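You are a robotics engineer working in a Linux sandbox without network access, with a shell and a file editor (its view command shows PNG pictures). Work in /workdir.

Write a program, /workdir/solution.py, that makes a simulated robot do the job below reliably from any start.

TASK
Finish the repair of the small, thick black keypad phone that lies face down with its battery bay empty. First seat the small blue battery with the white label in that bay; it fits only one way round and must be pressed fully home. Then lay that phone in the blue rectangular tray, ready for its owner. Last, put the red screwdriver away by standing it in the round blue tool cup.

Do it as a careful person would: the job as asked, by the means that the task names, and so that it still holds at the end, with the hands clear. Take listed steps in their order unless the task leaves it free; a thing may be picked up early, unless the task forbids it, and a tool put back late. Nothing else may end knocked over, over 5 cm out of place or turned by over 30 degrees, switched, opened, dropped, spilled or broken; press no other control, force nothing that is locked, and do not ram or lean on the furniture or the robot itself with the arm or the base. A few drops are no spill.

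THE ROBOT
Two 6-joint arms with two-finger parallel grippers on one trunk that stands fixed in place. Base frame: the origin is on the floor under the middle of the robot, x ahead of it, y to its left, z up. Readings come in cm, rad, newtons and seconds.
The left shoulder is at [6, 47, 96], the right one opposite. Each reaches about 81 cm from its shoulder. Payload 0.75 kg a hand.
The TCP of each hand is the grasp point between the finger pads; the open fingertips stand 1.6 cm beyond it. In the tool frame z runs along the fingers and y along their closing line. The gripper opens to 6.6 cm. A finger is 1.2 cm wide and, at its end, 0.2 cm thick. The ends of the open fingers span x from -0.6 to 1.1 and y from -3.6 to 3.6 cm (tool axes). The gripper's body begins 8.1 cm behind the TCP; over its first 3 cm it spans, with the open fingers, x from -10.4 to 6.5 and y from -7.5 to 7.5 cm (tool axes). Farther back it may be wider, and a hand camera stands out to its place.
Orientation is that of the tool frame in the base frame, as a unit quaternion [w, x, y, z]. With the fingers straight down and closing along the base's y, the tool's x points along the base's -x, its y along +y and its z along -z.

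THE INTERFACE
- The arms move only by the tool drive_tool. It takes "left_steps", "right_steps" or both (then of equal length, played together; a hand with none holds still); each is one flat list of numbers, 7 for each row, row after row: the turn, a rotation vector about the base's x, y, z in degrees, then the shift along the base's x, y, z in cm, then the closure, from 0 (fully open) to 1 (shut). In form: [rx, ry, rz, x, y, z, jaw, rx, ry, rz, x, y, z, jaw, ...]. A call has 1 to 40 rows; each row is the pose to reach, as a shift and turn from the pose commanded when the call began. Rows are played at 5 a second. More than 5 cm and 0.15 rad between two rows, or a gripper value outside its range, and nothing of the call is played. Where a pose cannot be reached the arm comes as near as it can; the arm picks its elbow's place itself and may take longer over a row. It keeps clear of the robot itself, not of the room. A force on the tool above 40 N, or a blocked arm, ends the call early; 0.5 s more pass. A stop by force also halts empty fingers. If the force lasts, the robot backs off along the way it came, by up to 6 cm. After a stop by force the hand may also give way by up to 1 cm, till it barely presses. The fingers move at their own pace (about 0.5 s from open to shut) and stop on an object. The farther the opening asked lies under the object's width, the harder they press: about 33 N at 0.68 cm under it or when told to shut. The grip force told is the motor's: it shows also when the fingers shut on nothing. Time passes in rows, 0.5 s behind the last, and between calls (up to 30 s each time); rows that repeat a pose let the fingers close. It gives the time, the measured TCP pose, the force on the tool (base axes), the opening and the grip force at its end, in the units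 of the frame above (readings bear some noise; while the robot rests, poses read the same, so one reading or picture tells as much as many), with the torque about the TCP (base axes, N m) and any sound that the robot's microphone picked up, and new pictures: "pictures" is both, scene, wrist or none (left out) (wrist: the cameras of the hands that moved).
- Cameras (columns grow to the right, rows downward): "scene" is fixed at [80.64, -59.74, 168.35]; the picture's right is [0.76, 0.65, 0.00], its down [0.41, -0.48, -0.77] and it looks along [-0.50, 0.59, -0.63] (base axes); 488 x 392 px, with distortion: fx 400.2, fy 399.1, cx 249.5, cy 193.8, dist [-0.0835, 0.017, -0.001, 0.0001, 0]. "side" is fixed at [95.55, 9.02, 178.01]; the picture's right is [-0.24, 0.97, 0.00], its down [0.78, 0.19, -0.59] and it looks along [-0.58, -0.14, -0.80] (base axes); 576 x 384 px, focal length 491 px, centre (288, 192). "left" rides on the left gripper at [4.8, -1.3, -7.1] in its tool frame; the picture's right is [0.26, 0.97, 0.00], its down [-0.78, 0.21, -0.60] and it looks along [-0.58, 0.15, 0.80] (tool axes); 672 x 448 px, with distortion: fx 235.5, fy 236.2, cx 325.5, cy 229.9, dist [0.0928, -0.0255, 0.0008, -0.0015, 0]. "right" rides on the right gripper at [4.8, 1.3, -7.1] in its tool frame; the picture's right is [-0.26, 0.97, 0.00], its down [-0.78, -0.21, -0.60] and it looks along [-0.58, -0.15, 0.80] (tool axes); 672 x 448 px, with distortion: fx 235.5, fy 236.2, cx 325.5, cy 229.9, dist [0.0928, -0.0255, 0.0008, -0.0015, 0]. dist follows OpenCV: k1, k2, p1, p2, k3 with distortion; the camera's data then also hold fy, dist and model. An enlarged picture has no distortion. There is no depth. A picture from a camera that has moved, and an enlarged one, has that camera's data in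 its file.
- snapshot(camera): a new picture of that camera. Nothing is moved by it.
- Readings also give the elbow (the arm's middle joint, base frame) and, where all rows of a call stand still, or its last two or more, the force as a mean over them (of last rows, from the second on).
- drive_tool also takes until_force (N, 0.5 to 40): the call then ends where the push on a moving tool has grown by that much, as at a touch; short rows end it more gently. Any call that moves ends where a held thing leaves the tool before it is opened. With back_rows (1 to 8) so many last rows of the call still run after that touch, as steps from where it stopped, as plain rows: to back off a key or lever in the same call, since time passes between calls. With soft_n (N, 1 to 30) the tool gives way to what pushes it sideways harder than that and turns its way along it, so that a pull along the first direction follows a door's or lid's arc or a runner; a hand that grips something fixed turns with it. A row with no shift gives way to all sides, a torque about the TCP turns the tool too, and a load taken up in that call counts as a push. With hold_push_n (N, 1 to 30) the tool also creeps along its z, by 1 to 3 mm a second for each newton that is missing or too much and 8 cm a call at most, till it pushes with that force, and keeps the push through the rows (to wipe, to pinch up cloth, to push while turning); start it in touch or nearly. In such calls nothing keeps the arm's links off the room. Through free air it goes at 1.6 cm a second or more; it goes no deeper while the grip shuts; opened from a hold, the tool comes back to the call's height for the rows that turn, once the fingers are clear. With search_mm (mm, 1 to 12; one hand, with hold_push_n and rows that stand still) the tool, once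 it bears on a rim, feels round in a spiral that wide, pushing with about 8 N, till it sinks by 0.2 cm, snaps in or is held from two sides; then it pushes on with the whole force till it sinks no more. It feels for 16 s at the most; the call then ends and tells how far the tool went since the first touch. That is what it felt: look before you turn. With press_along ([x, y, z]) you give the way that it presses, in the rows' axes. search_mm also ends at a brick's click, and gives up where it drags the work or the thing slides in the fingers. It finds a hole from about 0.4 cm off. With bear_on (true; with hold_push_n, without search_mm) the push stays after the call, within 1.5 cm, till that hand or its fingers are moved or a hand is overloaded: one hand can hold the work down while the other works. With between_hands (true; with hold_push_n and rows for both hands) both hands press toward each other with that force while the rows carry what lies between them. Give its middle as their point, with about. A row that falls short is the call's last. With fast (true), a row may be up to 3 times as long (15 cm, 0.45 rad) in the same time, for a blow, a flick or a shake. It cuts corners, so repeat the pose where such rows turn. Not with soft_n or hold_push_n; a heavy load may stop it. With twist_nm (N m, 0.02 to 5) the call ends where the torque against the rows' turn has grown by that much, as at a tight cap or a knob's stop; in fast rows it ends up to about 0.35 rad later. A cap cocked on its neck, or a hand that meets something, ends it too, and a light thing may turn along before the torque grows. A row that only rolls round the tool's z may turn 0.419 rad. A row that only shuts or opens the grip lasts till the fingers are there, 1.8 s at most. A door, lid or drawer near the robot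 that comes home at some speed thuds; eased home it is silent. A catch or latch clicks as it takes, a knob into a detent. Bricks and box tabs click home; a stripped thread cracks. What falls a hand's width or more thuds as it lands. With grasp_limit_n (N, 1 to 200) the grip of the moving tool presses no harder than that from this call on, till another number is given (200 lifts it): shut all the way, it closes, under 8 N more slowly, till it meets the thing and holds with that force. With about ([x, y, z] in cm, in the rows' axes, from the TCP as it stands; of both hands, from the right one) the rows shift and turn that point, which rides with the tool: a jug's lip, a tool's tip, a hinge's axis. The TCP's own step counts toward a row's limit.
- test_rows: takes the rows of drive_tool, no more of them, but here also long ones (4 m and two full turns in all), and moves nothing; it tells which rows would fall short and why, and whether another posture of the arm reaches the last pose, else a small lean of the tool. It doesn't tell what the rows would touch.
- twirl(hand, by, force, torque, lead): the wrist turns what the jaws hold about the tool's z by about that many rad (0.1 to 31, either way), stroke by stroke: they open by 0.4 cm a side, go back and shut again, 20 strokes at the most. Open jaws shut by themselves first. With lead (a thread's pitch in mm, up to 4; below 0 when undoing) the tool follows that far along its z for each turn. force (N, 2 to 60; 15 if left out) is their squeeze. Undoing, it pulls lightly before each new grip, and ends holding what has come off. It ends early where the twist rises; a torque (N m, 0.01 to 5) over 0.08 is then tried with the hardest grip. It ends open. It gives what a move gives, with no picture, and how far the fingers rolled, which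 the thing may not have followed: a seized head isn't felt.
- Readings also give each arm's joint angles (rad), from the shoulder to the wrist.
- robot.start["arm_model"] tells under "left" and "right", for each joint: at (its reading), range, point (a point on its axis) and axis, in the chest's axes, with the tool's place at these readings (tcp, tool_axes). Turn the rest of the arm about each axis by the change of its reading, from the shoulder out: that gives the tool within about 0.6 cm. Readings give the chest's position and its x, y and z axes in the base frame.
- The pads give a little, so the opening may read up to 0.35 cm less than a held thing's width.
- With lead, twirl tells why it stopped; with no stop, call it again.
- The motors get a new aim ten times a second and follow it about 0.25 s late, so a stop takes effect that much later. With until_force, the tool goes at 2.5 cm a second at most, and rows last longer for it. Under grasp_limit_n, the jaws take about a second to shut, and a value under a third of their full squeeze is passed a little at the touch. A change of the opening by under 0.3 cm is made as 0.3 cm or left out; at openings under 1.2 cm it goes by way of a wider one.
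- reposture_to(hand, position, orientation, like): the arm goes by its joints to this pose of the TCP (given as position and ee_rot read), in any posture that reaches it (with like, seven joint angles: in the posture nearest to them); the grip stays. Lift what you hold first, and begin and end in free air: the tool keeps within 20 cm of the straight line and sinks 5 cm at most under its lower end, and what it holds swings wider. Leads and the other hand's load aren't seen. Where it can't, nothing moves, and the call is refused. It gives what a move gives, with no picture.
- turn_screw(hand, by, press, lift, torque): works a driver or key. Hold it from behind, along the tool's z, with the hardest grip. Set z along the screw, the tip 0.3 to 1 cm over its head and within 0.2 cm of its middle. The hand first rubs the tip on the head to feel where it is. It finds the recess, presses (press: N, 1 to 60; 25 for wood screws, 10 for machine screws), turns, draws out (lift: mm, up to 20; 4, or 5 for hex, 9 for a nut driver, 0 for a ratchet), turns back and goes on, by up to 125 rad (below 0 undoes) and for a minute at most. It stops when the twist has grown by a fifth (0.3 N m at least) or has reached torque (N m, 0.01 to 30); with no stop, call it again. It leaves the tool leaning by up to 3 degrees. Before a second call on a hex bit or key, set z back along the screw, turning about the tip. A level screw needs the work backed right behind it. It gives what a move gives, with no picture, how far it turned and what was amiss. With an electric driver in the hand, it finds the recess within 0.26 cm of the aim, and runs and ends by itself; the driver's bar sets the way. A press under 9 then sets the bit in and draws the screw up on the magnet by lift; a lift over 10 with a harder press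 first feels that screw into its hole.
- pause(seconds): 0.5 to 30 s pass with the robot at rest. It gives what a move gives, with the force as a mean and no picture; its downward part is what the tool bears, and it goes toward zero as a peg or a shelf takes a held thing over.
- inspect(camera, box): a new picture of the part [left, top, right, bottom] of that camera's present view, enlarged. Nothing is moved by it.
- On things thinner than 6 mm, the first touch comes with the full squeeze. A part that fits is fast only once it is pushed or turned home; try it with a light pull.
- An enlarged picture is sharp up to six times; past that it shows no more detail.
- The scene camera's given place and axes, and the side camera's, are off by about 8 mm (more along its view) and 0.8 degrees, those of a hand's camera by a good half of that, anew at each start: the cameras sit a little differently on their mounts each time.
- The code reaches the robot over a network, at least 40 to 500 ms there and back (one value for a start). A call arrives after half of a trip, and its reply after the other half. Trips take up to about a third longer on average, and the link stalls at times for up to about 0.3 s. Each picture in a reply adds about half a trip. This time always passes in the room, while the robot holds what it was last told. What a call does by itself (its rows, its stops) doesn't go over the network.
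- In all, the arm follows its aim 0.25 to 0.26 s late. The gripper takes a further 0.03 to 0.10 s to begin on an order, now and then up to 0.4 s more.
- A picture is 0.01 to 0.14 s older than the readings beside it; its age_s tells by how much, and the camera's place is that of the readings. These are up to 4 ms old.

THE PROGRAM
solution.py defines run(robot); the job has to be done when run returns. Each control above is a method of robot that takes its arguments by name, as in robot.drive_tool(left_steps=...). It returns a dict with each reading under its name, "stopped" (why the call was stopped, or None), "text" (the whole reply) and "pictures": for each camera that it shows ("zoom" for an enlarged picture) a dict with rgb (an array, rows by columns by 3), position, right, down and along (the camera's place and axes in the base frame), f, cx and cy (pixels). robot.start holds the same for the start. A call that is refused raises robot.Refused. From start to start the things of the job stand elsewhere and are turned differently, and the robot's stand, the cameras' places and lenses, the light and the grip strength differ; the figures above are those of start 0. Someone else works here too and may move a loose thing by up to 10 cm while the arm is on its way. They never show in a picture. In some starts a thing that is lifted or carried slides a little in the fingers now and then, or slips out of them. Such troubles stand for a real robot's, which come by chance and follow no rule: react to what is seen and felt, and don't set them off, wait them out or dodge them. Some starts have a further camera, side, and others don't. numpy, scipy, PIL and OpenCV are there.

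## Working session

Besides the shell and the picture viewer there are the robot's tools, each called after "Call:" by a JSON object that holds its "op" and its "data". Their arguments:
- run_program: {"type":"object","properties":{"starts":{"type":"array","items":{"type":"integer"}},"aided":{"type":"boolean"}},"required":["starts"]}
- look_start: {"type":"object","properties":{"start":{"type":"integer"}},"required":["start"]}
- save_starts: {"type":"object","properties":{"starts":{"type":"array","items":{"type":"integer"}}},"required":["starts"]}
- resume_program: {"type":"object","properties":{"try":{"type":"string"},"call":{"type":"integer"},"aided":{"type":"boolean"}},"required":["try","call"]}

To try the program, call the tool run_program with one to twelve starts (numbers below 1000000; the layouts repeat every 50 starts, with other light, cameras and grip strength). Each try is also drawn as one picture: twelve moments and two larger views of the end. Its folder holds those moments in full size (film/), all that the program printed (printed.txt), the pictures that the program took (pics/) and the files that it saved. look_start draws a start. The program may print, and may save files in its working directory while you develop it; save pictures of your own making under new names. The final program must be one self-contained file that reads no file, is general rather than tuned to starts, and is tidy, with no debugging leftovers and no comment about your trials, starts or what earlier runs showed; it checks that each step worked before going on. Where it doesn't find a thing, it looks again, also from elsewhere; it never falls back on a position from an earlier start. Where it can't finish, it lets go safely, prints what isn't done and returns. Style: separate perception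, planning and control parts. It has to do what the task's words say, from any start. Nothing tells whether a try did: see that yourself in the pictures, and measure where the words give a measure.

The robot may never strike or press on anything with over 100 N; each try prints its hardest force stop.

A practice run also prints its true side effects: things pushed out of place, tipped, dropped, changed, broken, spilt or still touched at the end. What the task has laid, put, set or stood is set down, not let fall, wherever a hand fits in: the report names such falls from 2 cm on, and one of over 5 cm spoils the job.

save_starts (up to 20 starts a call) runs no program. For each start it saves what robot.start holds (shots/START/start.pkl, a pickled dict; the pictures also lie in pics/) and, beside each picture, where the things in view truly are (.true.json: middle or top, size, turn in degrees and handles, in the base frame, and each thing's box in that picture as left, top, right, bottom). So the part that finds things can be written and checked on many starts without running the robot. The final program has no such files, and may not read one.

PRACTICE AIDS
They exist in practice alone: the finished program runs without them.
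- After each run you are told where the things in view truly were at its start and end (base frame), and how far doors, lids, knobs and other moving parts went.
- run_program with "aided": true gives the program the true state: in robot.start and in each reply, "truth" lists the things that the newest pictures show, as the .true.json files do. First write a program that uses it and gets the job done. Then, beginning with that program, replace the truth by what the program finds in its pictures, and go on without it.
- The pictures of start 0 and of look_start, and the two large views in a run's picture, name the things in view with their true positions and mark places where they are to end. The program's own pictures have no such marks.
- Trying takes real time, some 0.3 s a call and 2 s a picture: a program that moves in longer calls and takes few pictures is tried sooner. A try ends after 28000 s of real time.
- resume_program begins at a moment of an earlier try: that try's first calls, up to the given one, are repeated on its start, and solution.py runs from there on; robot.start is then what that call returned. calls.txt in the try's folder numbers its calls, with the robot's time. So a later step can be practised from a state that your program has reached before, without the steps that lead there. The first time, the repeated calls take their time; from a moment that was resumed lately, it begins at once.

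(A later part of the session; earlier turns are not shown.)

```bash
cd /workdir; sed -n 1,360p src/p2_perception.py
```

```text
# ---------------------------------------------------------------- perception: pictures

class View:
    """A picture with its camera. `hidden` marks the pixels that something near covers."""

    def __init__(self, picture, correction=np.eye(4)):
        self.rgb = np.asarray(picture["rgb"], np.float32)
        self.size = np.array(self.rgb.shape[1::-1])
        self.focal = np.array([picture["f"], picture.get("fy", picture["f"])])
        self.centre = np.array([picture["cx"], picture["cy"]]) - 0.5
        self.distortion = np.array(picture.get("dist", np.zeros(5)), float)
        axes = np.column_stack([picture["right"], picture["down"], picture["along"]])
        self.pose = correction @ pose_of(Rotation.from_matrix(axes).as_matrix(), picture["position"])
        self.hidden = np.zeros(self.rgb.shape[:2], np.uint8)
        self._images = {}

    @property
    def eye(self):
        return self.pose[:3, 3]

    def project(self, points):
        local = apply(inverse(self.pose), points)
        plane = np.clip(local[..., :2] / np.maximum(local[..., 2:], 1e-3), -20, 20)
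        x, y = plane[..., 0], plane[..., 1]
        k1, k2, p1, p2, k3 = self.distortion
        square = np.minimum(x * x + y * y, 3.0)
        gain = 1 + square * (k1 + square * (k2 + square * k3))
        bent = np.stack([x * gain + 2 * p1 * x * y + p2 * (square + 2 * x * x),
                         y * gain + 2 * p2 * x * y + p1 * (square + 2 * y * y)], -1)
        return bent * self.focal + self.centre

    def shows(self, pixels, border=3):
        inside = np.all((pixels >= border) & (pixels <= self.size - 1 - border), axis=-1)
        index = np.clip(np.round(pixels), 0, self.size - 1).astype(int)
        return inside & (self.hidden[index[..., 1], index[..., 0]] == 0)

    def hide(self, points, margin=0.15):
        """Mark what lies behind the convex hull of these points as hidden."""
        points = points[apply(inverse(self.pose), points)[:, 2] > 0.5]
        if len(points) > 2:
            hull = cv2.convexHull(np.round(self.project(points)).astype(np.int32))
            cv2.fillPoly(self.hidden, [hull], 1)
            cv2.polylines(self.hidden, [hull], True, 1, int(2 * margin * self.scale(points)) + 1)

    def scale(self, points):
        """Pixels to the cm at these points."""
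        return self.focal[0] / max(np.median(apply(inverse(self.pose), points)[..., 2]), 2.0)

    def image(self, channel, blur):
        """The picture's brightness, redness or blueness, blurred by so many pixels."""
        blur = round(2 * blur) / 2
        if (channel, blur) not in self._images:
            weights = {"light": (0.4, 0.45, 0.15), "red": (1, -1.7, 0.7), "blue": (-1, 0, 1)}[channel]
            plain = self.rgb @ np.float32(weights)
            self._images[channel, blur] = cv2.GaussianBlur(plain, (0, 0), blur) if blur else plain
        return self._images[channel, blur]

    def sample(self, channel, pixels, blur):
        pixels = pixels.astype(np.float32)
        return cv2.remap(self.image(channel, blur), pixels[..., 0], pixels[..., 1], cv2.INTER_LINEAR,
                         borderMode=cv2.BORDER_REPLICATE)

    def tint(self, channel, pixels, blur):
        """A colour channel against the brightness. A colour cast adds about the same to it everywhere."""
        return self.sample(channel, pixels, blur) / (self.sample("light", pixels, blur) + 15)

    def level(self, channel, pixels, blur):
        """A channel on a scale that depends little on the exposure."""
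        if channel == "light":
            return np.log(np.maximum(self.sample("light", pixels, blur), 0) + 15)
        return np.clip(self.tint(channel, pixels, blur), 0, 1)


# ---------------------------------------------------------------- perception: shapes

def line(a, b, polarity, spacing=0.3):
    """Edge samples, a row each: point, direction, polarity (1: higher on the left, 0: either)."""
    a, b = np.array(a, float), np.array(b, float)
    count = max(1, int(round(np.linalg.norm(b - a) / spacing)))
    points = a + np.outer((np.arange(count) + 0.5) / count, b - a)
    return np.column_stack([points, np.tile(unit(b - a), (count, 1)), np.full(count, polarity)])


def chain(corners, polarity, spacing=0.3):
    return np.vstack([line(a, b, polarity, spacing) for a, b in zip(corners, np.roll(corners, -1, 0))])


def ring(x, y, z, radius, count):
    angles = np.arange(count) * 2 * np.pi / count
    return np.column_stack([x + radius * np.cos(angles), y + radius * np.sin(angles), np.full(count, z)])


def box(xs, ys, zs):
    return np.array(list(itertools.product(xs, ys, zs)), float)


def silhouette(corners, eye, spacing):
    """The outline of a convex body that stands out from its background."""
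    along = unit(corners.mean(0) - eye)
    right = unit(np.cross(along, (0.3, 0.9, 0.31)))
    rays = corners - eye
    flat = np.column_stack([rays @ right, rays @ np.cross(right, along)]) / np.maximum(rays @ along, 0.1)[:, None]
    return chain(corners[cv2.convexHull(np.float32(flat * 1000), returnPoints=False)[:, 0]], 1, spacing)


def within(x, y, half_width, low, high, radius=0.0):
    """Which points lie in a rectangle with rounded corners."""
    dx = np.maximum(np.abs(x) - half_width + radius, 0)
    dy = np.maximum(np.abs(y - (low + high) / 2) - (high - low) / 2 + radius, 0)
    return np.hypot(dx, dy) <= radius


class Shape:
    """What a thing looks like. Its origin is under its middle, z is up and y runs along it.

    `paint` gives the look from above for the coarse search (NaN: unknown), in the planes `layers`;
    `edges` gives the edges seen from a point, for the fine fit.
    """
    channel = "light"
    rest_height = 0.0
    may_lean = True
    rounding = 0.0
    wall = np.inf
    yaws = np.radians(np.arange(0, 360, 8))
    grain = 0.2
    contrast = 0.15
    proposals = 5
    least_match = 0.45
    least_support = 0.6
    least_seen = 0.2
    search_widths = (0.5, 0.3, 0.2, 0.12, 0.06, 0.04)

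    def coloured_right(self, view, pose):
        return True


class Battery(Shape):
    """The contacts are at +y, beside the blue part of the label."""
    name = "battery"
    corners = box((-1.95, 1.95), (-3.2, 3.2), (0, 0.5))
    layers = (0.5,)
    top = 0.5
    least_support = 0.75

    def paint(self, x, y):
        white = within(x, y, 1.78, -2.93, 0.5) | (y > 2.76)
        print_ = within(x + 0.97, y, 0.6, -1.0, 0.2) | within(x, y, 1.2, -2.4, -1.85)
        return np.where(within(x, y, 1.95, -3.2, 3.2), white - 0.45 * print_, np.nan)

    def edges(self, eye):
        z = self.top
        edges = [line((-1.6, -2.93, z), (1.6, -2.93, z), 1), line((1.78, -2.7, z), (1.78, 0.3, z), 1),
                 line((1.6, 0.505, z), (-1.6, 0.505, z), 1), line((-1.78, 0.3, z), (-1.78, -2.7, z), 1),
                 line((-1.8, 2.757, z), (1.8, 2.757, z), 1, 0.2)]
        for x in (0.6, 1.004, 1.408):
            edges += [line((x - 0.138, 2.95, z), (x - 0.138, 3.13, z), 1), line((x + 0.138, 2.95, z), (x + 0.138, 3.13, z), -1)]
        return np.vstack(edges)

    def coloured_right(self, view, pose):
        def blueness(ys):
            pixels = view.project(apply(pose, box(np.linspace(-1.7, 1.7, 8), ys, [self.top])))
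            seen = view.shows(pixels, 0)
            return np.median(view.tint("blue", pixels[None], 0.5)[0][seen]) if seen.any() else np.nan
        return not blueness((0.7, 1.5, 2.1)) - blueness((-1.3, -1.5, -2.7)) < 0.1


class Phone(Shape):
    """The camera hump with its silver plate is at +y; the bay's pins stand against the hump."""
    name = "phone"
    corners = box((-2.6, 2.6), (-6.1, 6.1), (0, 1.42))
    layers = (1.5,)
    rim, floor, hump = 1.41, 0.91, 1.56
    bay_half_width, bay_foot = 2.15, -4.94
    seat = shift(0, -1.48, 0.87)
    plate = np.array([(-1.5, 2.59), (1.5, 2.59), (1.6, 4.7), (0.4, 5.3), (-1.6, 5.0)])
    lens = (0.7, 4.19)
    rounding = 1.0
    contrast = 0.1
    proposals = 20
    least_support = 0.7

    def paint(self, x, y):
        following = np.roll(self.plate, -1, 0)
        on_plate = np.all([(b[0] - a[0]) * (y - a[1]) >= (b[1] - a[1]) * (x - a[0]) for a, b in zip(self.plate, following)], 0)
        bright = on_plate & (np.hypot(x - self.lens[0], y - self.lens[1]) > 0.32)
        bay = within(x, y, self.bay_half_width, self.bay_foot, 1.9)
        return np.where(within(x, y, 2.55, -6.05, 6.05, 1.0) & ~bay, bright, np.nan)

    def body_edges(self, eye):
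        z = self.hump
        edges = [line((-1.25, 2.59, z), (1.25, 2.59, z), 1, 0.2), line((1.51, 2.8, z), (1.595, 4.5, z), 1, 0.2),
                 line((1.4, 4.8, z), (0.55, 5.22, z), 1, 0.2), line((0.2, 5.27, z), (-1.3, 5.04, z), 1, 0.2),
                 line((-1.58, 4.7, z), (-1.5, 2.8, z), 1, 0.2), chain(ring(*self.lens, z + 0.035, 0.325, 10), -1)]
        for side in (-1, 1):
            if side * eye[0] < 2.6:
                edges.append(line((side * 2.6, -4.8, self.rim), (side * 2.6, 4.8, self.rim), 0, 0.5))
            if side * eye[1] < 6.1:
                y, top = (6.0, z) if side * (6.1 - eye[1]) > 0.67 * eye[2] > 0 else (side * 6.1, self.rim)
                edges.append(line((-1.5, y, top), (1.5, y, top), 0, 0.5))
        return edges

    def edges(self, eye):
        edges = self.body_edges(eye)
        for side in (-1, 1):
            x = side * self.bay_half_width
            if self.bay_half_width - side * eye[0] > 0.15 * eye[2]:
                edges += [line((x, -4.6, self.rim), (x, 1.5, self.rim), -side, 0.5), line((x, -4.6, self.floor), (x, 1.2, self.floor), side, 0.7)]
        if eye[1] - self.bay_foot > 0.15 * eye[2]:
            edges += [line((-1.8, self.bay_foot, self.rim), (1.8, self.bay_foot, self.rim), -1, 0.5),
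                      line((-1.6, self.bay_foot, self.floor), (1.6, self.bay_foot, self.floor), 1, 0.7)]
        return np.vstack(edges)

    def coloured_right(self, view, pose):
        pixels = view.project(apply(pose, box((-1.2, 0.0, 1.2), (2.2, 3.2, 5.0), [self.hump])))[None]
        return np.median(view.level("red", pixels, 0.5) + view.level("blue", pixels, 0.5)) < 0.35


class PhoneBack(Phone):
    """The phone without its bay, for when something may lie on that."""

    def edges(self, eye):
        return np.vstack(self.body_edges(eye))


class LoadedPhone(Phone):
    """The phone with the battery in its bay. The battery has play along the bay, so only its lengthwise edges count."""
    name = "phone with its battery"

    def note_battery(self, offset):
        """Note the battery's pose against its seat: it may come home a little turned."""
        self.seat = Phone.seat @ turn("z", yaw_of(offset))

    def edges(self, eye):
        battery = BATTERY.edges(eye)
        battery[:, :3] = apply(self.seat, battery[:, :3])
        return np.vstack(self.body_edges(eye) + [battery[(battery[:, 4] != 0) & (battery[:, 1] < 0)]])


class Tray(Shape):
    name = "tray"
    corners = np.vstack([ring(*centre, 0.5, 12) for centre in box((-4.5, 4.5), (-6.5, 6.5), (0, 3.5))])
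    rounding = 0.5
    layers = (0.0, 3.5)
    channel = "blue"
    yaws = np.radians(np.arange(0, 180, 10))
    grain = 0.5
    search_widths = (1.5, 1.0, 0.5, 0.3, 0.15, 0.1)
    floor = wall = 0.25
    may_lean = False
    least_match, least_support = 0.4, 0.65

    def paint(self, x, y):
        return np.where(within(x, y, 7.5, -9.5, 9.5) & ~within(x, y, 3.0, -5.5, 5.5), within(x, y, 5.0, -7.0, 7.0), np.nan)

    def edges(self, eye):
        return silhouette(self.corners, eye, 0.6)

    def coloured_right(self, view, pose):
        return filled(self, view, pose, chain(box((-4.5, 4.5), (-6.5, 6.5), [3.2])[[0, 1, 3, 2]], 0, 1.5)[:, :3], 0.4)


class Cup(Shape):
    name = "cup"
    radius = rounding = 3.81
    height, floor, wall = 8.5, 0.8, 0.4
    corners = np.vstack([ring(0, 0, 0, 3.61, 40), ring(0, 0, height, radius, 40)])
    layers = (0.0, 4.25, 8.5)
    channel = "blue"
    yaws = (0.0,)
    grain = 0.4
    contrast = 0.06
    may_lean = False
    least_match, least_support, least_seen = 0.35, 0.7, 0.58
    search_widths = (1.5, 1.0, 0.5, 0.3, 0.2, 0.15)

    def paint(self, x, y):
        return np.where(np.hypot(x, y) < 6.0, np.hypot(x, y) < self.radius, np.nan)

    def edges(self, eye):
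        return silhouette(self.corners, eye, 0.6)

    def coloured_right(self, view, pose):
        return filled(self, view, pose, np.vstack([ring(0, 0, z, 2.6, 8) for z in (1, 4, 7.5)]), 0.2)


class Screwdriver(Shape):
    """The origin is on its axis. From the tip at +y: steel, a red hexagon with silver rings, a knurl, a wider cap."""
    name = "screwdriver"
    tip = 5.15
    corners = box((-0.6, 0.6), (-6.35, tip), (-0.5, 0.6))
    rest_height = 0.5
    layers = (0.0,)
    channel = "red"
    yaws = np.radians(np.arange(0, 360, 6))
    rings = -1.78 + 0.7 * np.arange(5)
    cap = np.vstack([ring(0, 0, y, r, 12)[:, [0, 2, 1]] for y, r in ((-5.15, 0.35), (-5.7, 0.63), (-6.35, 0.63))])
    least_support = 0.67
    search_widths = (0.6, 0.4, 0.25, 0.15, 0.12)

    def paint(self, x, y):
        red = within(x, y, 0.5, -5.2, 2.1) | within(x, y, 0.7, -6.35, -5.4)
        return np.where(within(x, y, 1.8, -7.6, 4.5), red, np.nan)

    def edges(self, eye):
        up = unit(eye * (1, 0, 1))
        right = np.cross((0, 1, 0), up)

        def side(y0, y1, offset, spacing):
            return line(offset * right + (0, y0, 0), offset * right + (0, y1, 0), np.sign(offset), spacing)

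        def across(y, polarity, spacing):
            return line(0.44 * up + 0.24 * right + (0, y, 0), 0.44 * up - 0.24 * right + (0, y, 0), polarity, spacing)

        cap = silhouette(self.cap, eye, 0.2)
        edges = [across(2.11, 1, 0.06), cap[cap[:, 1] < -5.5]]
        for sign in (-1, 1):
            edges.append(side(-4.3, -2.1, sign * 0.44, 0.25))
            edges += [side(y + 0.15, y + 0.55, sign * 0.49, 0.2) for y in self.rings] + [side(1.7, 2.0, sign * 0.49, 0.15)]
            edges += [across(y - sign * 0.055, sign, 0.24) for y in self.rings]
        return np.vstack(edges)

    def coloured_right(self, view, pose):
        red = box([0], (*np.arange(-6.2, -5.5, 0.15), -4, -3.5, -3, -2.5, *(self.rings + 0.35)), [0])
        return filled(self, view, pose, red, 0.3) and not filled(self, view, pose, box([0], (3.0, 3.3, 3.6), [0]), 0.3)


def filled(shape, view, pose, points, least):
    """Whether most of these points of a shape show its colour."""
    pixels = view.project(apply(pose, points))
    levels = view.level(shape.channel, pixels[None], 0.5)[0][view.shows(pixels, 0)]
    return len(levels) > 0 and np.mean(levels > least) > 0.7


class Fingers(Shape):
    """The outline of the fully open fingers in the tool frame; it tells how the hand's camera sits."""
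    contrast = 0.08
    search_widths = (0.5, 0.3, 0.15, 0.08)
    corners = box((-0.8, 1.6), (-4.3, 4.3), (-1.0, 1.6))

    def edges(self, eye):
        edges = []
        for side in (-1, 1):
            ridge, back, flare, end = (0.989, -0.12, 0.089, 1.66) if side * eye[1] > 0 else (0.955, -0.095, 0.208, 1.62)
            y = side * 3.3
            edges += [line((ridge + 0.056, side * 3.367, 1.35), (ridge + 0.492, side * 4.098, -0.6), side, 0.13),
                      line((0.1, y, end), (0.75, y, end), side, 0.07),
                      line((back - 0.25 * flare, y, 1.35), (back - 2.5 * flare, y, -0.9), -side, 0.14)]
        return np.vstack(edges)


BATTERY, PHONE, PHONE_BACK, LOADED_PHONE = Battery(), Phone(), PhoneBack(), LoadedPhone()
TRAY, CUP, SCREWDRIVER, FINGERS = Tray(), Cup(), Screwdriver(), Fingers()


# ---------------------------------------------------------------- perception: search and fit

@dataclass
class Sighting:
    pose: np.ndarray
    support: float
```

```bash
cd /workdir; sed -n 360,690p src/p2_perception.py
```

```text
    support: float
    seen: float
    match: float = 0.0

    @property
    def evidence(self):
        """Edges that are found count for a sighting, edges that are missed against it, hidden ones not at all."""
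        return self.seen * (self.support - 0.4)


def propose(shape, view, area, lift):
    """Likely flat poses in an area (x0, x1, y0, y1), by masked correlation in top views of the picture."""
    reach = np.linalg.norm(shape.corners[:, :2], axis=1).max() + 2.5
    half = int(reach / shape.grain)
    xs = np.arange(area[0] - half * shape.grain, area[1] + reach, shape.grain)
    ys = np.arange(area[2] - half * shape.grain, area[3] + reach, shape.grain)
    size = [fft.next_fast_len(len(axis), True) for axis in (xs, ys)]
    tops = []
    for height in shape.layers:
        points = np.stack(np.broadcast_arrays(xs[:, None], ys, COUNTER_Z + shape.rest_height + lift + height), -1)
        pixels = view.project(points)
        valid = np.float32(view.shows(pixels, 0))
        if not valid.any():
            return []
        level = view.level(shape.channel, pixels, 0.4 * shape.grain * view.scale(points[valid > 0]))
        level = (level - level[valid > 0].mean()) * valid
        tops.append([fft.rfft2(layer, size) for layer in (valid, level, level * level)])

    def correlate(spectrum, kernel):
        return fft.irfft2(spectrum * kernel, size)[:len(xs) - 2 * half, :len(ys) - 2 * half]

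    offsets = np.arange(-half, half + 1) * shape.grain
    scores = []
    for yaw in shape.yaws:
        cos, sin = np.cos(yaw), np.sin(yaw)
        paint = shape.paint(cos * offsets[:, None] + sin * offsets, cos * offsets - sin * offsets[:, None])
        mask = np.float32(~np.isnan(paint))
        paint = np.float32(np.nan_to_num(paint - np.nanmean(paint)))
        ones, plain, square = (np.conj(fft.rfft2(layer, size)) for layer in (mask, paint, paint * paint))
        score = 0
        for valid, level, level_square in tops:
            pixels = np.maximum(correlate(valid, ones), 1)
            level_sum, paint_sum = correlate(level, ones), correlate(valid, plain)
            level_spread = np.maximum(correlate(level_square, ones) - level_sum ** 2 / pixels, 0) + pixels * 0.08 ** 2
            paint_spread = np.maximum(correlate(valid, square) - paint_sum ** 2 / pixels, 0.7 * np.sum(paint * paint))
            shared = correlate(level, plain) - level_sum * paint_sum / pixels
            score = score + shared / np.sqrt(level_spread * paint_spread) * (pixels > 0.5 * mask.sum())
        scores.append(score / len(tops))
    scores = np.array(scores)
    peaks = np.argwhere((scores == ndimage.maximum_filter(scores, (5, 9, 9), mode=("wrap", "nearest", "nearest")))
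                        & (scores > shape.least_match))
    peaks = sorted(map(tuple, peaks), key=lambda peak: -scores[peak])[:shape.proposals]
    return [(flat_pose(xs[i + half], ys[j + half], shape.yaws[k]) @ shift(z=shape.rest_height + lift), float(scores[k, i, j]))
            for k, i, j in peaks]


def share_seen(edges, seen):
    """How much of a shape's edges is seen; it takes both lengthwise and crosswise ones."""
    lengthwise = np.abs(edges[:, 4]) > np.abs(edges[:, 3])
    if lengthwise.all() or not lengthwise.any():
        return seen.mean(-1)
    return np.sqrt(seen[..., lengthwise].mean(-1) * seen[..., ~lengthwise].mean(-1))


def measure_edges(shape, view, pose, width):
    """For the visible edge samples: their points, picture normals, nearest edge pixels and whether one was found."""
    edges = shape.edges(apply(inverse(pose), view.eye))
    points = apply(pose, edges[:, :3])
    pixels = view.project(points)
    seen = view.shows(pixels)
    if seen.sum() < 8:
        return None
    share = share_seen(edges, seen)
    edges, pixels, points = edges[seen], pixels[seen], points[seen]
    tangents = unit(view.project(points + 0.01 * edges[:, 3:6] @ pose[:3, :3].T) - pixels)
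    normals = tangents[:, ::-1] * (1, -1)
    scale = view.scale(points)
    radius = max(2.0, width * scale)
    blur = max(0.5, radius / 5)
    steps = np.linspace(-radius, radius, 25)
    across = pixels[:, None] + steps[:, None] * normals[:, None]
    slope = 0
    for along in np.linspace(-0.08, 0.08, 5) * scale:
        centre = across + along * tangents[:, None]
        offset = max(1.0, blur) * normals[:, None]
        slope = slope + (view.sample(shape.channel, centre + offset, blur) - view.sample(shape.channel, centre - offset, blur)) / 5
    polarity = edges[:, 6:]
    slope = np.where(polarity == 0, np.abs(slope), slope * polarity)
    inner = slope[:, 1:-1]
    crests = np.where((inner >= slope[:, :-2]) & (inner >= slope[:, 2:]), inner, 0)
    best = np.argmax(crests * np.exp(-(steps[1:-1] / radius) ** 2), axis=1)
    rows = np.arange(len(best))
    before, peak, after = slope[rows, best], slope[rows, best + 1], slope[rows, best + 2]
    between = np.clip(0.5 * (before - after) / np.minimum(before - 2 * peak + after, -1e-6), -0.5, 0.5)
    targets = pixels + (steps[best + 1] + between * (steps[1] - steps[0]))[:, None] * normals
    found = crests[rows, best] > shape.contrast * (view.sample("light", targets[None], blur)[0] + 10)
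    return edges[:, :3], normals, targets, found & view.shows(targets, 1), radius, share


def nudged(pose, step, pivot):
    """A pose shifted by a step's first half, and turned by its second half about a point of the pose's frame."""
    rotation = rotation_by(step[3:])
    return pose @ pose_of(rotation, step[:3] + pivot - rotation @ pivot)


LYING, LEANING = (3, 3, 1, 0.07, 0.07, 0.3), (3, 3, 2, 0.3, 0.3, 0.3)


def fit(shape, views, guess, leeway, widths=None, pivot=np.zeros(3)):
    """Fit a shape's pose to the edges in the views. `leeway` is how far the guess may be off."""
    step, leeway = np.zeros(6), np.array([*leeway[:5], 1e-3 if shape is CUP else leeway[5]])
    for width in np.repeat(widths or shape.search_widths, 2):
        measured = [(view, measure_edges(shape, view, nudged(guess, step, pivot), width)) for view in views]
        measured = [(view, *edges) for view, edges in measured if edges]
        if not measured:
            return Sighting(guess, 0.0, 0.0)

        def misses(step):
            pose = nudged(guess, step, pivot)
            return np.concatenate([np.sum((view.project(apply(pose, points)) - targets) * normals, axis=1) / radius
                                   for view, points, normals, targets, _, radius, _ in measured])

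        found = np.concatenate([edges[4] for edges in measured])
        miss = misses(step)
        slopes = np.column_stack([(misses(step + 1e-4 * axis) - miss) / 1e-4 for axis in np.eye(6)])
        change = np.zeros(6)
        for softness in (0.6, 0.4, 0.25, 0.15):
            weights = found / (1 + ((miss + slopes @ change) / softness) ** 2) ** 2 / 0.5 ** 2
            normal = slopes.T @ (slopes * weights[:, None]) + np.diag(leeway ** -2)
            change = -np.linalg.solve(normal, slopes.T @ (weights * miss) + step / leeway ** 2)
        step = step + change
    support = np.mean(found & (np.abs(misses(step)) < 0.45))
    return Sighting(nudged(guess, step, pivot), float(support), max(edges[6] for edges in measured))


def search(shape, view, area, lift=0.0):
    """The sightings of a shape about so far over an area of the counter, the best first. Off the counter it may lean."""
    if shape is LOADED_PHONE:
        guesses = [(sighting.pose @ inverse(shape.seat), sighting.match)
                   for sighting in search(BATTERY, view, area, lift + shape.seat[2, 3])]
    else:
        guesses = propose(shape, view, area, lift)
    sightings = []
    for guess, match in guesses:
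        starts = scan(shape, view, guess, 2.6, 0.0) if shape is CUP else []
        sighting = best_of([fit(shape, [view], guess, LEANING if lift > 1 else LYING),
                            *(fit(shape, [view], start, LYING, shape.search_widths[2:]) for start in starts)])
        sighting.match = match
        if shape.coloured_right(view, sighting.pose):
            sightings.append(sighting)
    return sorted(sightings, key=lambda sighting: -sighting.evidence - sighting.match)


def scan(shape, view, guess, distance, angle):
    """The few poses near a guess, shifted across the view and turned in their plane, whose edges match the picture best."""
    grain = shape.search_widths[2]
    edges = shape.edges(apply(inverse(guess), view.eye))
    steps = grain * np.arange(-int(distance / grain), int(distance / grain) + 1)
    offsets = box(steps, steps, [0]) @ view.pose[:3, :3].T
    reach = np.linalg.norm(edges[:, :2], axis=1).max()
    yaws = grain / reach * np.arange(-int(angle * reach / grain), int(angle * reach / grain) + 1)
    scores = []
    for yaw in yaws:
        pose = guess @ turn("z", yaw)
        points = apply(pose, edges[:, :3]) + offsets[:, None]
        pixels = view.project(points)
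        blur = max(0.5, 0.4 * grain * view.scale(points[len(offsets) // 2]))
        sideways = 1.5 * blur * unit(view.project(points + 0.01 * edges[:, 3:6] @ pose[:3, :3].T) - pixels)[..., ::-1] * (1, -1)
        slope = view.sample(shape.channel, pixels + sideways, blur) - view.sample(shape.channel, pixels - sideways, blur)
        slope = np.where(edges[:, 6] == 0, np.abs(slope), slope * edges[:, 6]) / (view.sample("light", pixels, blur) + 10)
        scores.append(np.mean(view.shows(pixels) * (np.clip(slope / (3 * shape.contrast), 0, 1) - 0.2), axis=1))
    scores = np.reshape(scores, (len(yaws), len(steps), len(steps)))
    peaks = sorted(map(tuple, np.argwhere(scores == ndimage.maximum_filter(scores, 3))), key=lambda peak: -scores[peak])
    return [shift(*offsets[i * len(steps) + j]) @ guess @ turn("z", yaws[k]) for k, i, j in peaks[:4]]


def laid_flat(shape, pose):
    return flat_pose(*pose[:2, 3], yaw_of(pose)) @ shift(z=shape.rest_height)


def around(pose, distance):
    x, y = pose[:2, 3]
    return x - distance, x + distance, y - distance, y + distance


def like(shape, pose, other):
    """Of the poses in which a thing looks the same, the one that is nearest to another."""
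    if shape is CUP:
        return pose @ turn("z", -turned(pose, other))
    return pose @ turn("z", np.pi) if shape is TRAY and abs(turned(pose, other)) > np.pi / 2 else pose


def has_moved(shape, pose, before, distance=3.5):
    return apart(pose, before) > distance or abs(turned(like(shape, pose, before), before)) > 0.19


def convincing(shape, view, sightings, doubt):
    """The sightings that convince. The less is seen and the less is known of the place, the better the edges have to match."""
    for sighting in sightings:
        needed = shape.least_support + 0.3 * min(doubt, 1) * max(0.8 - sighting.seen, 0)
        if sighting.seen > shape.least_seen and sighting.support >= needed and shape.coloured_right(view, sighting.pose):
            yield sighting


def best_of(sightings):
    """The best of some sightings, or None. Earlier ones are preferred, and a very good one is taken at once."""
    best = None
    for sighting in sightings:
        if best is None or sighting.evidence > best.evidence + 0.02:
            best = sighting
        if best.support > 0.9 and best.seen > 0.6:
            break
    return best


def in_plain_view(shape, view, sighting):
    """Whether most of a thing is seen, and a flat one not edge on."""
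    from_above = unit(apply(inverse(sighting.pose), view.eye))[2] > 0.35
    return sighting.seen > 0.5 and (from_above or shape in (CUP, SCREWDRIVER))


def recognise(shape, view, guess, doubt):
    """A convincing sighting of a thing that is expected within `doubt` of a pose, or None."""
    angle = 0.02 + 0.03 * doubt
    leeway = (doubt + 0.3, doubt + 0.3, 0.2 + 0.4 * doubt, angle, angle, 3 * angle)

    def sightings():
        yield fit(shape, [view], guess, leeway)
        for farther in (0, -1, 1) if doubt >= 1 else (0,):
            middle = shift(*farther * view.pose[:3, 2]) @ guess
            for start in [middle] + scan(shape, view, middle, doubt + 0.6, 0.0 if shape is CUP else 2 * angle):
                yield fit(shape, [view], start, leeway, shape.search_widths[2:])
        if doubt >= 1:
            yield from search(shape, view, around(guess, doubt + 2.0), guess[2, 3] - COUNTER_Z - shape.rest_height)

    def leaning():
        for pitch, roll in ((0, 0), (0.3, 0), (-0.3, 0), (0, 0.4), (0, -0.4)) if shape.may_lean and doubt >= 1 else ():
            yield fit(shape, [view], guess @ turn("x", pitch) @ turn("y", roll), LEANING)

    return best_of(convincing(shape, view, sightings(), doubt)) or best_of(convincing(shape, view, leaning(), doubt))


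def recognise_held(shape, view, guess, pivot):
    """A convincing sighting of a thing in the fingers, which may have slid, sunk or swung about a point of it; or None."""
    slides = [(along, 0) for along in (0, 0.35, -0.35, 0.75, -0.75, 1.2, -1.2)] + [(0, -0.5), (0, -1.0)]
    starts = (nudged(guess, np.array([0, *slide, swing, 0, 0]), pivot) for swing in (0, 0.2, -0.2, 0.4, -0.4, 0.6, -0.6) for slide in slides)
    sightings = (fit(shape, [view], start, (0.25, 0.5, 0.35, 0.17, 0.04, 0.04), shape.search_widths[1:], pivot) for start in starts)
    if shape is SCREWDRIVER:
        # It is seen through the gap between the fingers, and how much of it they hide is not known.
        view.hidden[:] = 0
        return best_of(sighting for sighting in sightings if sighting.support > 0.3 and sighting.seen > 0.5)
    return best_of(convincing(shape, view, sightings, 1.0))


def recognise_hanging(view, guess, pivot):
    """A convincing sighting from afar of the screwdriver as it hangs from the fingers, at the height of a guess; or None."""
    view.hidden[:] = 0
    swung = (nudged(guess, np.array([0, 0, 0, swing, 0, 0]), pivot) for swing in (0, 0.2, -0.2, 0.4, -0.4))
    starts = (slid_to(guess[2, 3], start, view.eye) for pose in swung for start in scan(SCREWDRIVER, view, pose, 3.2, 0.1))
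    sightings = (fit(SCREWDRIVER, [view], start, (1.5, 0.2, 1.5, 0.1, 0.02, 0.05), SCREWDRIVER.search_widths[1:], pivot) for start in starts)
    return best_of(sighting for sighting in sightings if sighting.support > 0.4 and SCREWDRIVER.coloured_right(view, sighting.pose))


def triangulate(guess, pivot, sightings):
    """How a hanging screwdriver is shifted, swung about its x and rolled about its z against a guess.

    Each sighting is a camera's eye and the pose seen from there. What shows across the camera's ray counts most.
    """
    rows, misses = [np.diag([0.07, 0.07, 0.28, 0.13, 0.5])], [np.zeros(5)]
    for eye, seen in sightings:
        ray, axis = unit(seen[:3, 3] - eye), seen[:3, 1]
        across, sideways = np.eye(3) - np.outer(ray, ray), np.cross(ray, axis)
        rows.append(np.column_stack([across, np.zeros((3, 2))]))
        misses.append(across @ (apply(seen, pivot) - apply(guess, pivot)))
        for x, y, z in np.array([sideways, 0.25 * np.cross(sideways, axis)]) @ guess[:3, :3]:
            rows.append([[0, 0, 0, -z, x]])
            misses.append([y])
    step = np.linalg.lstsq(np.vstack(rows), np.concatenate(misses), rcond=None)[0]
    return step[:3], *np.arctan(step[3:])


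def against_seat(things):
    """The battery's pose in the frame of its seat."""
    return inverse(things[PHONE] @ PHONE.seat) @ things[BATTERY]


def over_bay(offset):
    """Whether a battery at this pose against its seat lies the right way round, with most of it over the bay."""
    return abs(offset[0, 3]) < 1.2 and abs(offset[1, 3]) < 0.6 and abs(turned(offset, np.eye(4))) < 0.4


def covers_plate(offset):
    """Whether a battery at this pose against its seat may hide the plate that the phone is known by."""
    return apply(PHONE.seat @ offset, BATTERY.corners)[:, 1].max() > 2.4


def in_bay(offset):
    """Whether a battery at this pose against its seat lies within the bay, ready to be pressed."""
    return np.linalg.norm(offset[:2, 3]) < 0.25 and abs(turned(offset, np.eye(4))) < 0.07 and offset[2, 3] < 0.33


def is_home(offset, before, snap_heard):
    """Whether a pressed battery is fully home, from its poses against its seat now and before the press."""
    if snap_heard:
        return tilt_of(offset) < 0.06 and (offset[2, 3] < 0.11 or before[2, 3] - offset[2, 3] > 0.07)
    return tilt_of(offset) < 0.03 and offset[2, 3] < 0.035


def in_tray(things):
    """Whether the phone lies flat on the tray's floor."""
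    pose = inverse(things[TRAY]) @ things[LOADED_PHONE]
    return abs(pose[0, 3]) < 3.0 and abs(pose[1, 3]) < 1.6 and pose[2, 3] < 1.0 and tilt_of(pose) < 0.1


def red_in_cup(view, cup):
    """The area of red within the cup's mouth, in cm^2."""
    steps = np.arange(-3.3, 3.35, 0.1)
    points = box(steps, steps, [CUP.height])
    pixels = view.project(apply(cup, points[np.hypot(*points[:, :2].T) < 3.3]))
    return 0.01 * np.sum((view.level("red", pixels[None], 0.5)[0] > 0.4) & view.shows(pixels, 0))


def find_fingers(views):
    """Where the open fingers truly are in views given in the tool frame."""
    starts = [(0, 0, 0), *box((-0.4, 0.4), (-0.4, 0.4), (-0.5, 0.5))]
    loose = [fit(FINGERS, views, shift(*start), (1.2, 1.2, 1.2, 0.006, 0.006, 0.006)) for start in starts]
    best = max(loose, key=lambda sighting: sighting.support)
    return fit(FINGERS, views, best.pose, (1, 1, 1, 0.004, 0.004, 0.004), (0.15, 0.08, 0.06))
```

```bash
cd /workdir; cat src/p1_geometry.py; cat dev/lib.py; cat dev/tail.py
```

```text
"""Seat the battery in the keypad phone, lay the phone in the tray, stand the screwdriver in the cup.

Lengths are in cm, angles in rad, poses are 4 x 4 matrices. The parts of the program:
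geometry, perception (shapes fitted to pictures), planning (kinematics, clearance,
grasps), control (the arms) and the job itself.
"""
import itertools
from dataclasses import dataclass

import cv2
import numpy as np
from scipy import fft, ndimage
from scipy.spatial import ConvexHull
from scipy.spatial.transform import Rotation

COUNTER_Z = 90.0
COUNTER_FRONT = 29.0


# ---------------------------------------------------------------- geometry

def pose_of(rotation=np.eye(3), position=(0, 0, 0)):
    pose = np.eye(4)
    pose[:3, :3] = rotation
    pose[:3, 3] = position
    return pose


def shift(x=0.0, y=0.0, z=0.0):
    return pose_of(position=(x, y, z))


def turn(axis, angle):
    """The pose that turns by an angle about the axis 'x', 'y' or 'z'."""
    i, j = {"x": (1, 2), "y": (2, 0), "z": (0, 1)}[axis]
    pose = np.eye(4)
    pose[i, i] = pose[j, j] = np.cos(angle)
    pose[j, i] = np.sin(angle)
    pose[i, j] = -np.sin(angle)
    return pose


def flat_pose(x, y, yaw=0.0):
    """The pose of a thing that lies flat on the counter."""
    return shift(x, y, COUNTER_Z) @ turn("z", yaw)


def inverse(pose):
    return pose_of(pose[:3, :3].T, -pose[:3, :3].T @ pose[:3, 3])


def apply(pose, points):
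    return np.asarray(points, float) @ pose[:3, :3].T + pose[:3, 3]


def rotation_vector(pose):
    return Rotation.from_matrix(pose[:3, :3]).as_rotvec()


def rotation_by(vector):
    return Rotation.from_rotvec(vector).as_matrix()


def yaw_of(pose):
    return np.arctan2(pose[1, 0], pose[0, 0])


def tilt_of(pose):
    return np.arccos(np.clip(pose[2, 2], -1, 1))


def gap(a, b):
    """The distance and the angle between two poses."""
    return np.linalg.norm(a[:3, 3] - b[:3, 3]), np.linalg.norm(rotation_vector(inverse(a) @ b))


def apart(a, b):
    """The distance between two poses as seen from above."""
    return np.linalg.norm((a - b)[:2, 3])


def turned(a, b):
    """The angle between two poses as seen from above."""
    return (yaw_of(a) - yaw_of(b) + np.pi) % (2 * np.pi) - np.pi


def blend(a, b, share):
    rotation = a[:3, :3] @ rotation_by(share * rotation_vector(inverse(a) @ b))
    return pose_of(rotation, (1 - share) * a[:3, 3] + share * b[:3, 3])


def slid_to(height, pose, eye):
    """A pose slid along the ray from an eye until it is at a height."""
    ray = pose[:3, 3] - eye
    return shift(*ray * (height - pose[2, 3]) / ray[2]) @ pose


def unit(vectors):
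    return vectors / (np.linalg.norm(vectors, axis=-1, keepdims=True) + 1e-12)


import glob
for f in sorted(glob.glob('/workdir/src/p*.py')): exec(compile(open(f).read(),f,'exec'))
import pickle, json, os, sys, time
from mont import mont
np.set_printoptions(suppress=True,precision=2,linewidth=170)
def overlay(view,items,g=0.7):
    im=(255*(view.rgb/255.)**g).astype(np.uint8).copy()
    im[view.hidden>0]=im[view.hidden>0]//2+np.uint8([0,50,0])
    for (shape,pose),c in zip(items,[(255,0,0),(255,255,0),(0,255,0),(0,255,255),(255,0,255)]*9):
        e=shape.edges(apply(inverse(pose),view.eye))
        for u in view.project(apply(pose,e[:,:3])):
            if abs(u).max()<3000: cv2.circle(im,(int(u[0]*16),int(u[1]*16)),12,c,-1,cv2.LINE_AA,4)
    return im
NAMES={'battery':'blue battery','phone':'keypad phone','tray':'blue parts tray','cup':'blue tool cup','screwdriver':'red screwdriver'}
def true_pose(t,shape):
    t=t.get(NAMES[shape.name])
    return None if t is None else flat_pose(*t['centre'][:2],np.radians(t['yaw']))@shift(z=shape.rest_height)
SH={s.name:s for s in (BATTERY,PHONE,LOADED_PHONE,TRAY,CUP,SCREWDRIVER)}
def loadv(f):
    rgb,d,items=pickle.load(open(f,'rb')); v=View.__new__(View); v.__dict__.update(d); v.rgb=np.float32(rgb); v._images={}
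    return v,[(SH[n],p) for n,p in items]
def P6(p): return np.r_[p[:3,3],np.degrees(rotation_vector(p))]
SH={type(s).__name__:s for s in (BATTERY,PHONE,PHONE_BACK,LOADED_PHONE,TRAY,CUP,SCREWDRIVER)}
def loadv(f):
    rgb,d,items,tr=pickle.load(open(f,'rb')); v=View.__new__(View); v.__dict__.update(d); v.rgb=np.float32(cv2.imdecode(rgb,-1)); v.hidden=cv2.imdecode(v.hidden,-1); v._images={}; v.truth=tr
    return v,[(SH[n],p) for n,p in items]
def detail(v,sh,pose,width=None,g=0.7):
    im=(255*(v.rgb/255.)**g).astype(np.uint8).copy(); im[v.hidden>0]=im[v.hidden>0]//2+np.uint8([0,50,0])
    m=measure_edges(sh,v,pose,width or sh.search_widths[-1])
    if m is None: return im
    pts,nor,tg,found,rad=m[:5]; px=v.project(apply(pose,pts)); miss=np.sum((px-tg)*nor,1)/rad
    for u,f,mm in zip(px,found,miss):
        c=(0,255,0) if f and abs(mm)<0.45 else (255,160,0) if f else (255,0,0)
        cv2.circle(im,(int(u[0]*16),int(u[1]*16)),24,c,-1,cv2.LINE_AA,4)
    return im


import pickle, time, sys, traceback
np.set_printoptions(suppress=True,precision=2,linewidth=170)
LOG=open('log.txt','w'); CLK=[0.0,0]; TRUTH={}
def log(*a): print('%3d %6.1f'%(CLK[1],CLK[0]),*a,file=LOG,flush=True)
NAMES={'battery':'blue battery','phone':'keypad phone','phone with its battery':'keypad phone','tray':'blue parts tray','cup':'blue tool cup','screwdriver':'red screwdriver'}
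def P6(p): return np.r_[p[:3,3],np.degrees(rotation_vector(p))]
def terr(shape,p):
    t=TRUTH.get(NAMES[shape.name])
    if not t: return ''
    return 'TRUE err (%.1f %.1f %.1f) foot %.1f'%(p[0,3]-t['centre'][0],p[1,3]-t['centre'][1],(np.degrees(yaw_of(p))-t['yaw']+180)%360-180,t['foot_top_z'][0])
COUNT=[0]
def keep(view,items,tag):
    COUNT[0]+=1; n='v%03d_%s'%(COUNT[0],tag)
    pickle.dump((cv2.imencode('.png',np.uint8(view.rgb))[1],{k:(v if k!='hidden' else cv2.imencode('.png',v)[1]) for k,v in view.__dict__.items() if k not in('rgb','_images')},[(type(s).__name__,p) for s,p in items],dict(TRUTH)),open(n+'.pkl','wb'))
    return n
class Spy:
    def __init__(s,robot): s.robot=robot; s.start=robot.start; s.Refused=robot.Refused; TRUTH.update({t['name']:t for t in robot.start.get('truth',[])})
    def __getattr__(s,n):
        def f(**kw):
            CLK[1]+=1
            r=getattr(s.robot,n)(**kw); CLK[0]=r.get('clock',CLK[0])
            TRUTH.update({t['name']:t for t in r.get('truth',[])})
            if r.get('stopped'): log('STOPPED',r['stopped'])
            if 'heard:' in r['text']: log('HEARD',r['text'].partition('heard:')[2].split('\n')[0])
            for side in ('left','right'):
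                f=r.get(side+'_wrist_force')
                if f is not None and side+'_steps' in kw and abs(f[2])>11: log('FORCE',side,f)
            return r
        return f
def wrap(owner,name,after):
    f=globals()[name] if owner is None else getattr(owner,name)
    def g(*a,**k):
        r=f(*a,**k); after(r,*a,**k); return r
    if owner is None: globals()[name]=g
    else: setattr(owner,name,g)
def _rec(r,shape,view,guess,doubt):
    n=keep(view,[(shape,r.pose if r else guess),(shape,guess)],type(shape).__name__[:6]+('' if r else '_FAIL'))
    log(n,'doubt',doubt,*(('sup %.2f seen %.2f'%(r.support,r.seen),'delta',P6(inverse(guess)@r.pose),terr(shape,r.pose)) if r else ()))
wrap(None,'recognise',_rec)
def _held(r,shape,view,guess,pivot):
    n=keep(view,[(shape,r.pose if r else guess),(shape,guess)],'held'+('' if r else '_FAIL'))
    log(n,*(('sup %.2f seen %.2f'%(r.support,r.seen),'delta',P6(inverse(guess)@r.pose)) if r else ()))
wrap(None,'recognise_held',_held)
def _hang(r,view,guess,pivot):
    n=keep(view,[(SCREWDRIVER,r.pose if r else guess),(SCREWDRIVER,guess)],'hang'+('' if r else '_FAIL'))
    log(n,*(('sup %.2f'%r.support,'delta',P6(inverse(guess)@r.pose)) if r else ()))
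wrap(None,'recognise_hanging',_hang)
wrap(None,'find_fingers',lambda r,v:log('fingers %.2f'%r.support,P6(r.pose)))
wrap(None,'red_in_cup',lambda r,v,c:log(keep(v,[(CUP,c)],'red'),'red',r))
wrap(None,'viewpoint',lambda r,arm,shown,work,*a:log('  viewpoint',[s.name[:7] for s in shown],None if r is None else (r-work)[:3,3]))
wrap(None,'plan_detour',lambda r,*a:log('detour',None if r[0] is None else P6(r[0]),r[1]))
wrap(Lookout,'accept',lambda r,l,arm,*a:log('  lean',arm.side,np.degrees(Rotation.from_matrix(arm.lean).as_rotvec()),'dz %.2f'%arm.offset[2]))
wrap(Arm,'settle',lambda r,arm,t,*a,**k:log('  settle',(arm.pose-t)[:3,3],'%.1f'%np.degrees(gap(arm.pose,t)[1]),'h %.2f'%height_of(arm.pose,arm.hand)))
wrap(Arm,'travel',lambda r,arm,t,*a:log('  travel',arm.side,t[:3,3],'err',(arm.pose-t)[:3,3],'%.1f'%np.degrees(gap(arm.pose,t)[1]),'q',arm.kinematics.joints(arm.reading)))
wrap(Arm,'set_opening',lambda r,arm,o:log('  GRIP',arm.hand.opening) if o==0 else None)
wrap(Arm,'press',lambda r,arm,f,*a:log('PRESS',f,arm.snap_heard,'h %.2f'%height_of(arm.pose,arm.hand)))
wrap(Arm,'slide',lambda r,arm,t,*a:log('    slide',(arm.pose-t)[:3,3],'%.1f'%np.degrees(gap(arm.pose,t)[1])))
wrap(None,'in_bay',lambda r,o:log('BAY',r,P6(o)))
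wrap(None,'in_tray',lambda r,t:log('TRAY',r,P6(inverse(t[TRAY])@t[LOADED_PHONE])))
wrap(Lookout,'was_moved',lambda r,l,s:log('  watch',[s.name] if r else []))
wrap(None,'plan_drag',lambda r,arm,tool,shape,things,g:log('DRAG',shape.name,r,P6(things[shape]),'tilt %.0f'%np.degrees(tilt_of(things[shape]))))
wrap(Worker,'let_go',lambda r,*a:log('LET GO'))
wrap(Worker,'plan',lambda r,w,shape,*a:log('PLAN',shape.name,r.arm.side,'cost %.1f'%r.cost,'y %.1f tilt %.0f roll %.0f'%(apply(r.hold,FINGERTIP)[1],-np.degrees(np.arcsin(r.hold[2,0])),np.degrees(np.arcsin(r.hold[2,1]))),'cam %+d'%np.sign(r.hold[1,0]),'goal tilt %.0f'%np.degrees(np.arccos(-(r.goal@r.hold)[2,2]))))
_print=print
def print(*a,**k):
    if not k:
        log('>>>',*a)
        if a[0]!='setback:': _print(*a)
    else: _print(*a,**k)
_run=run
def run(robot):
    try: _run(Spy(robot))
    except Exception: log(traceback.format_exc()); raise
```

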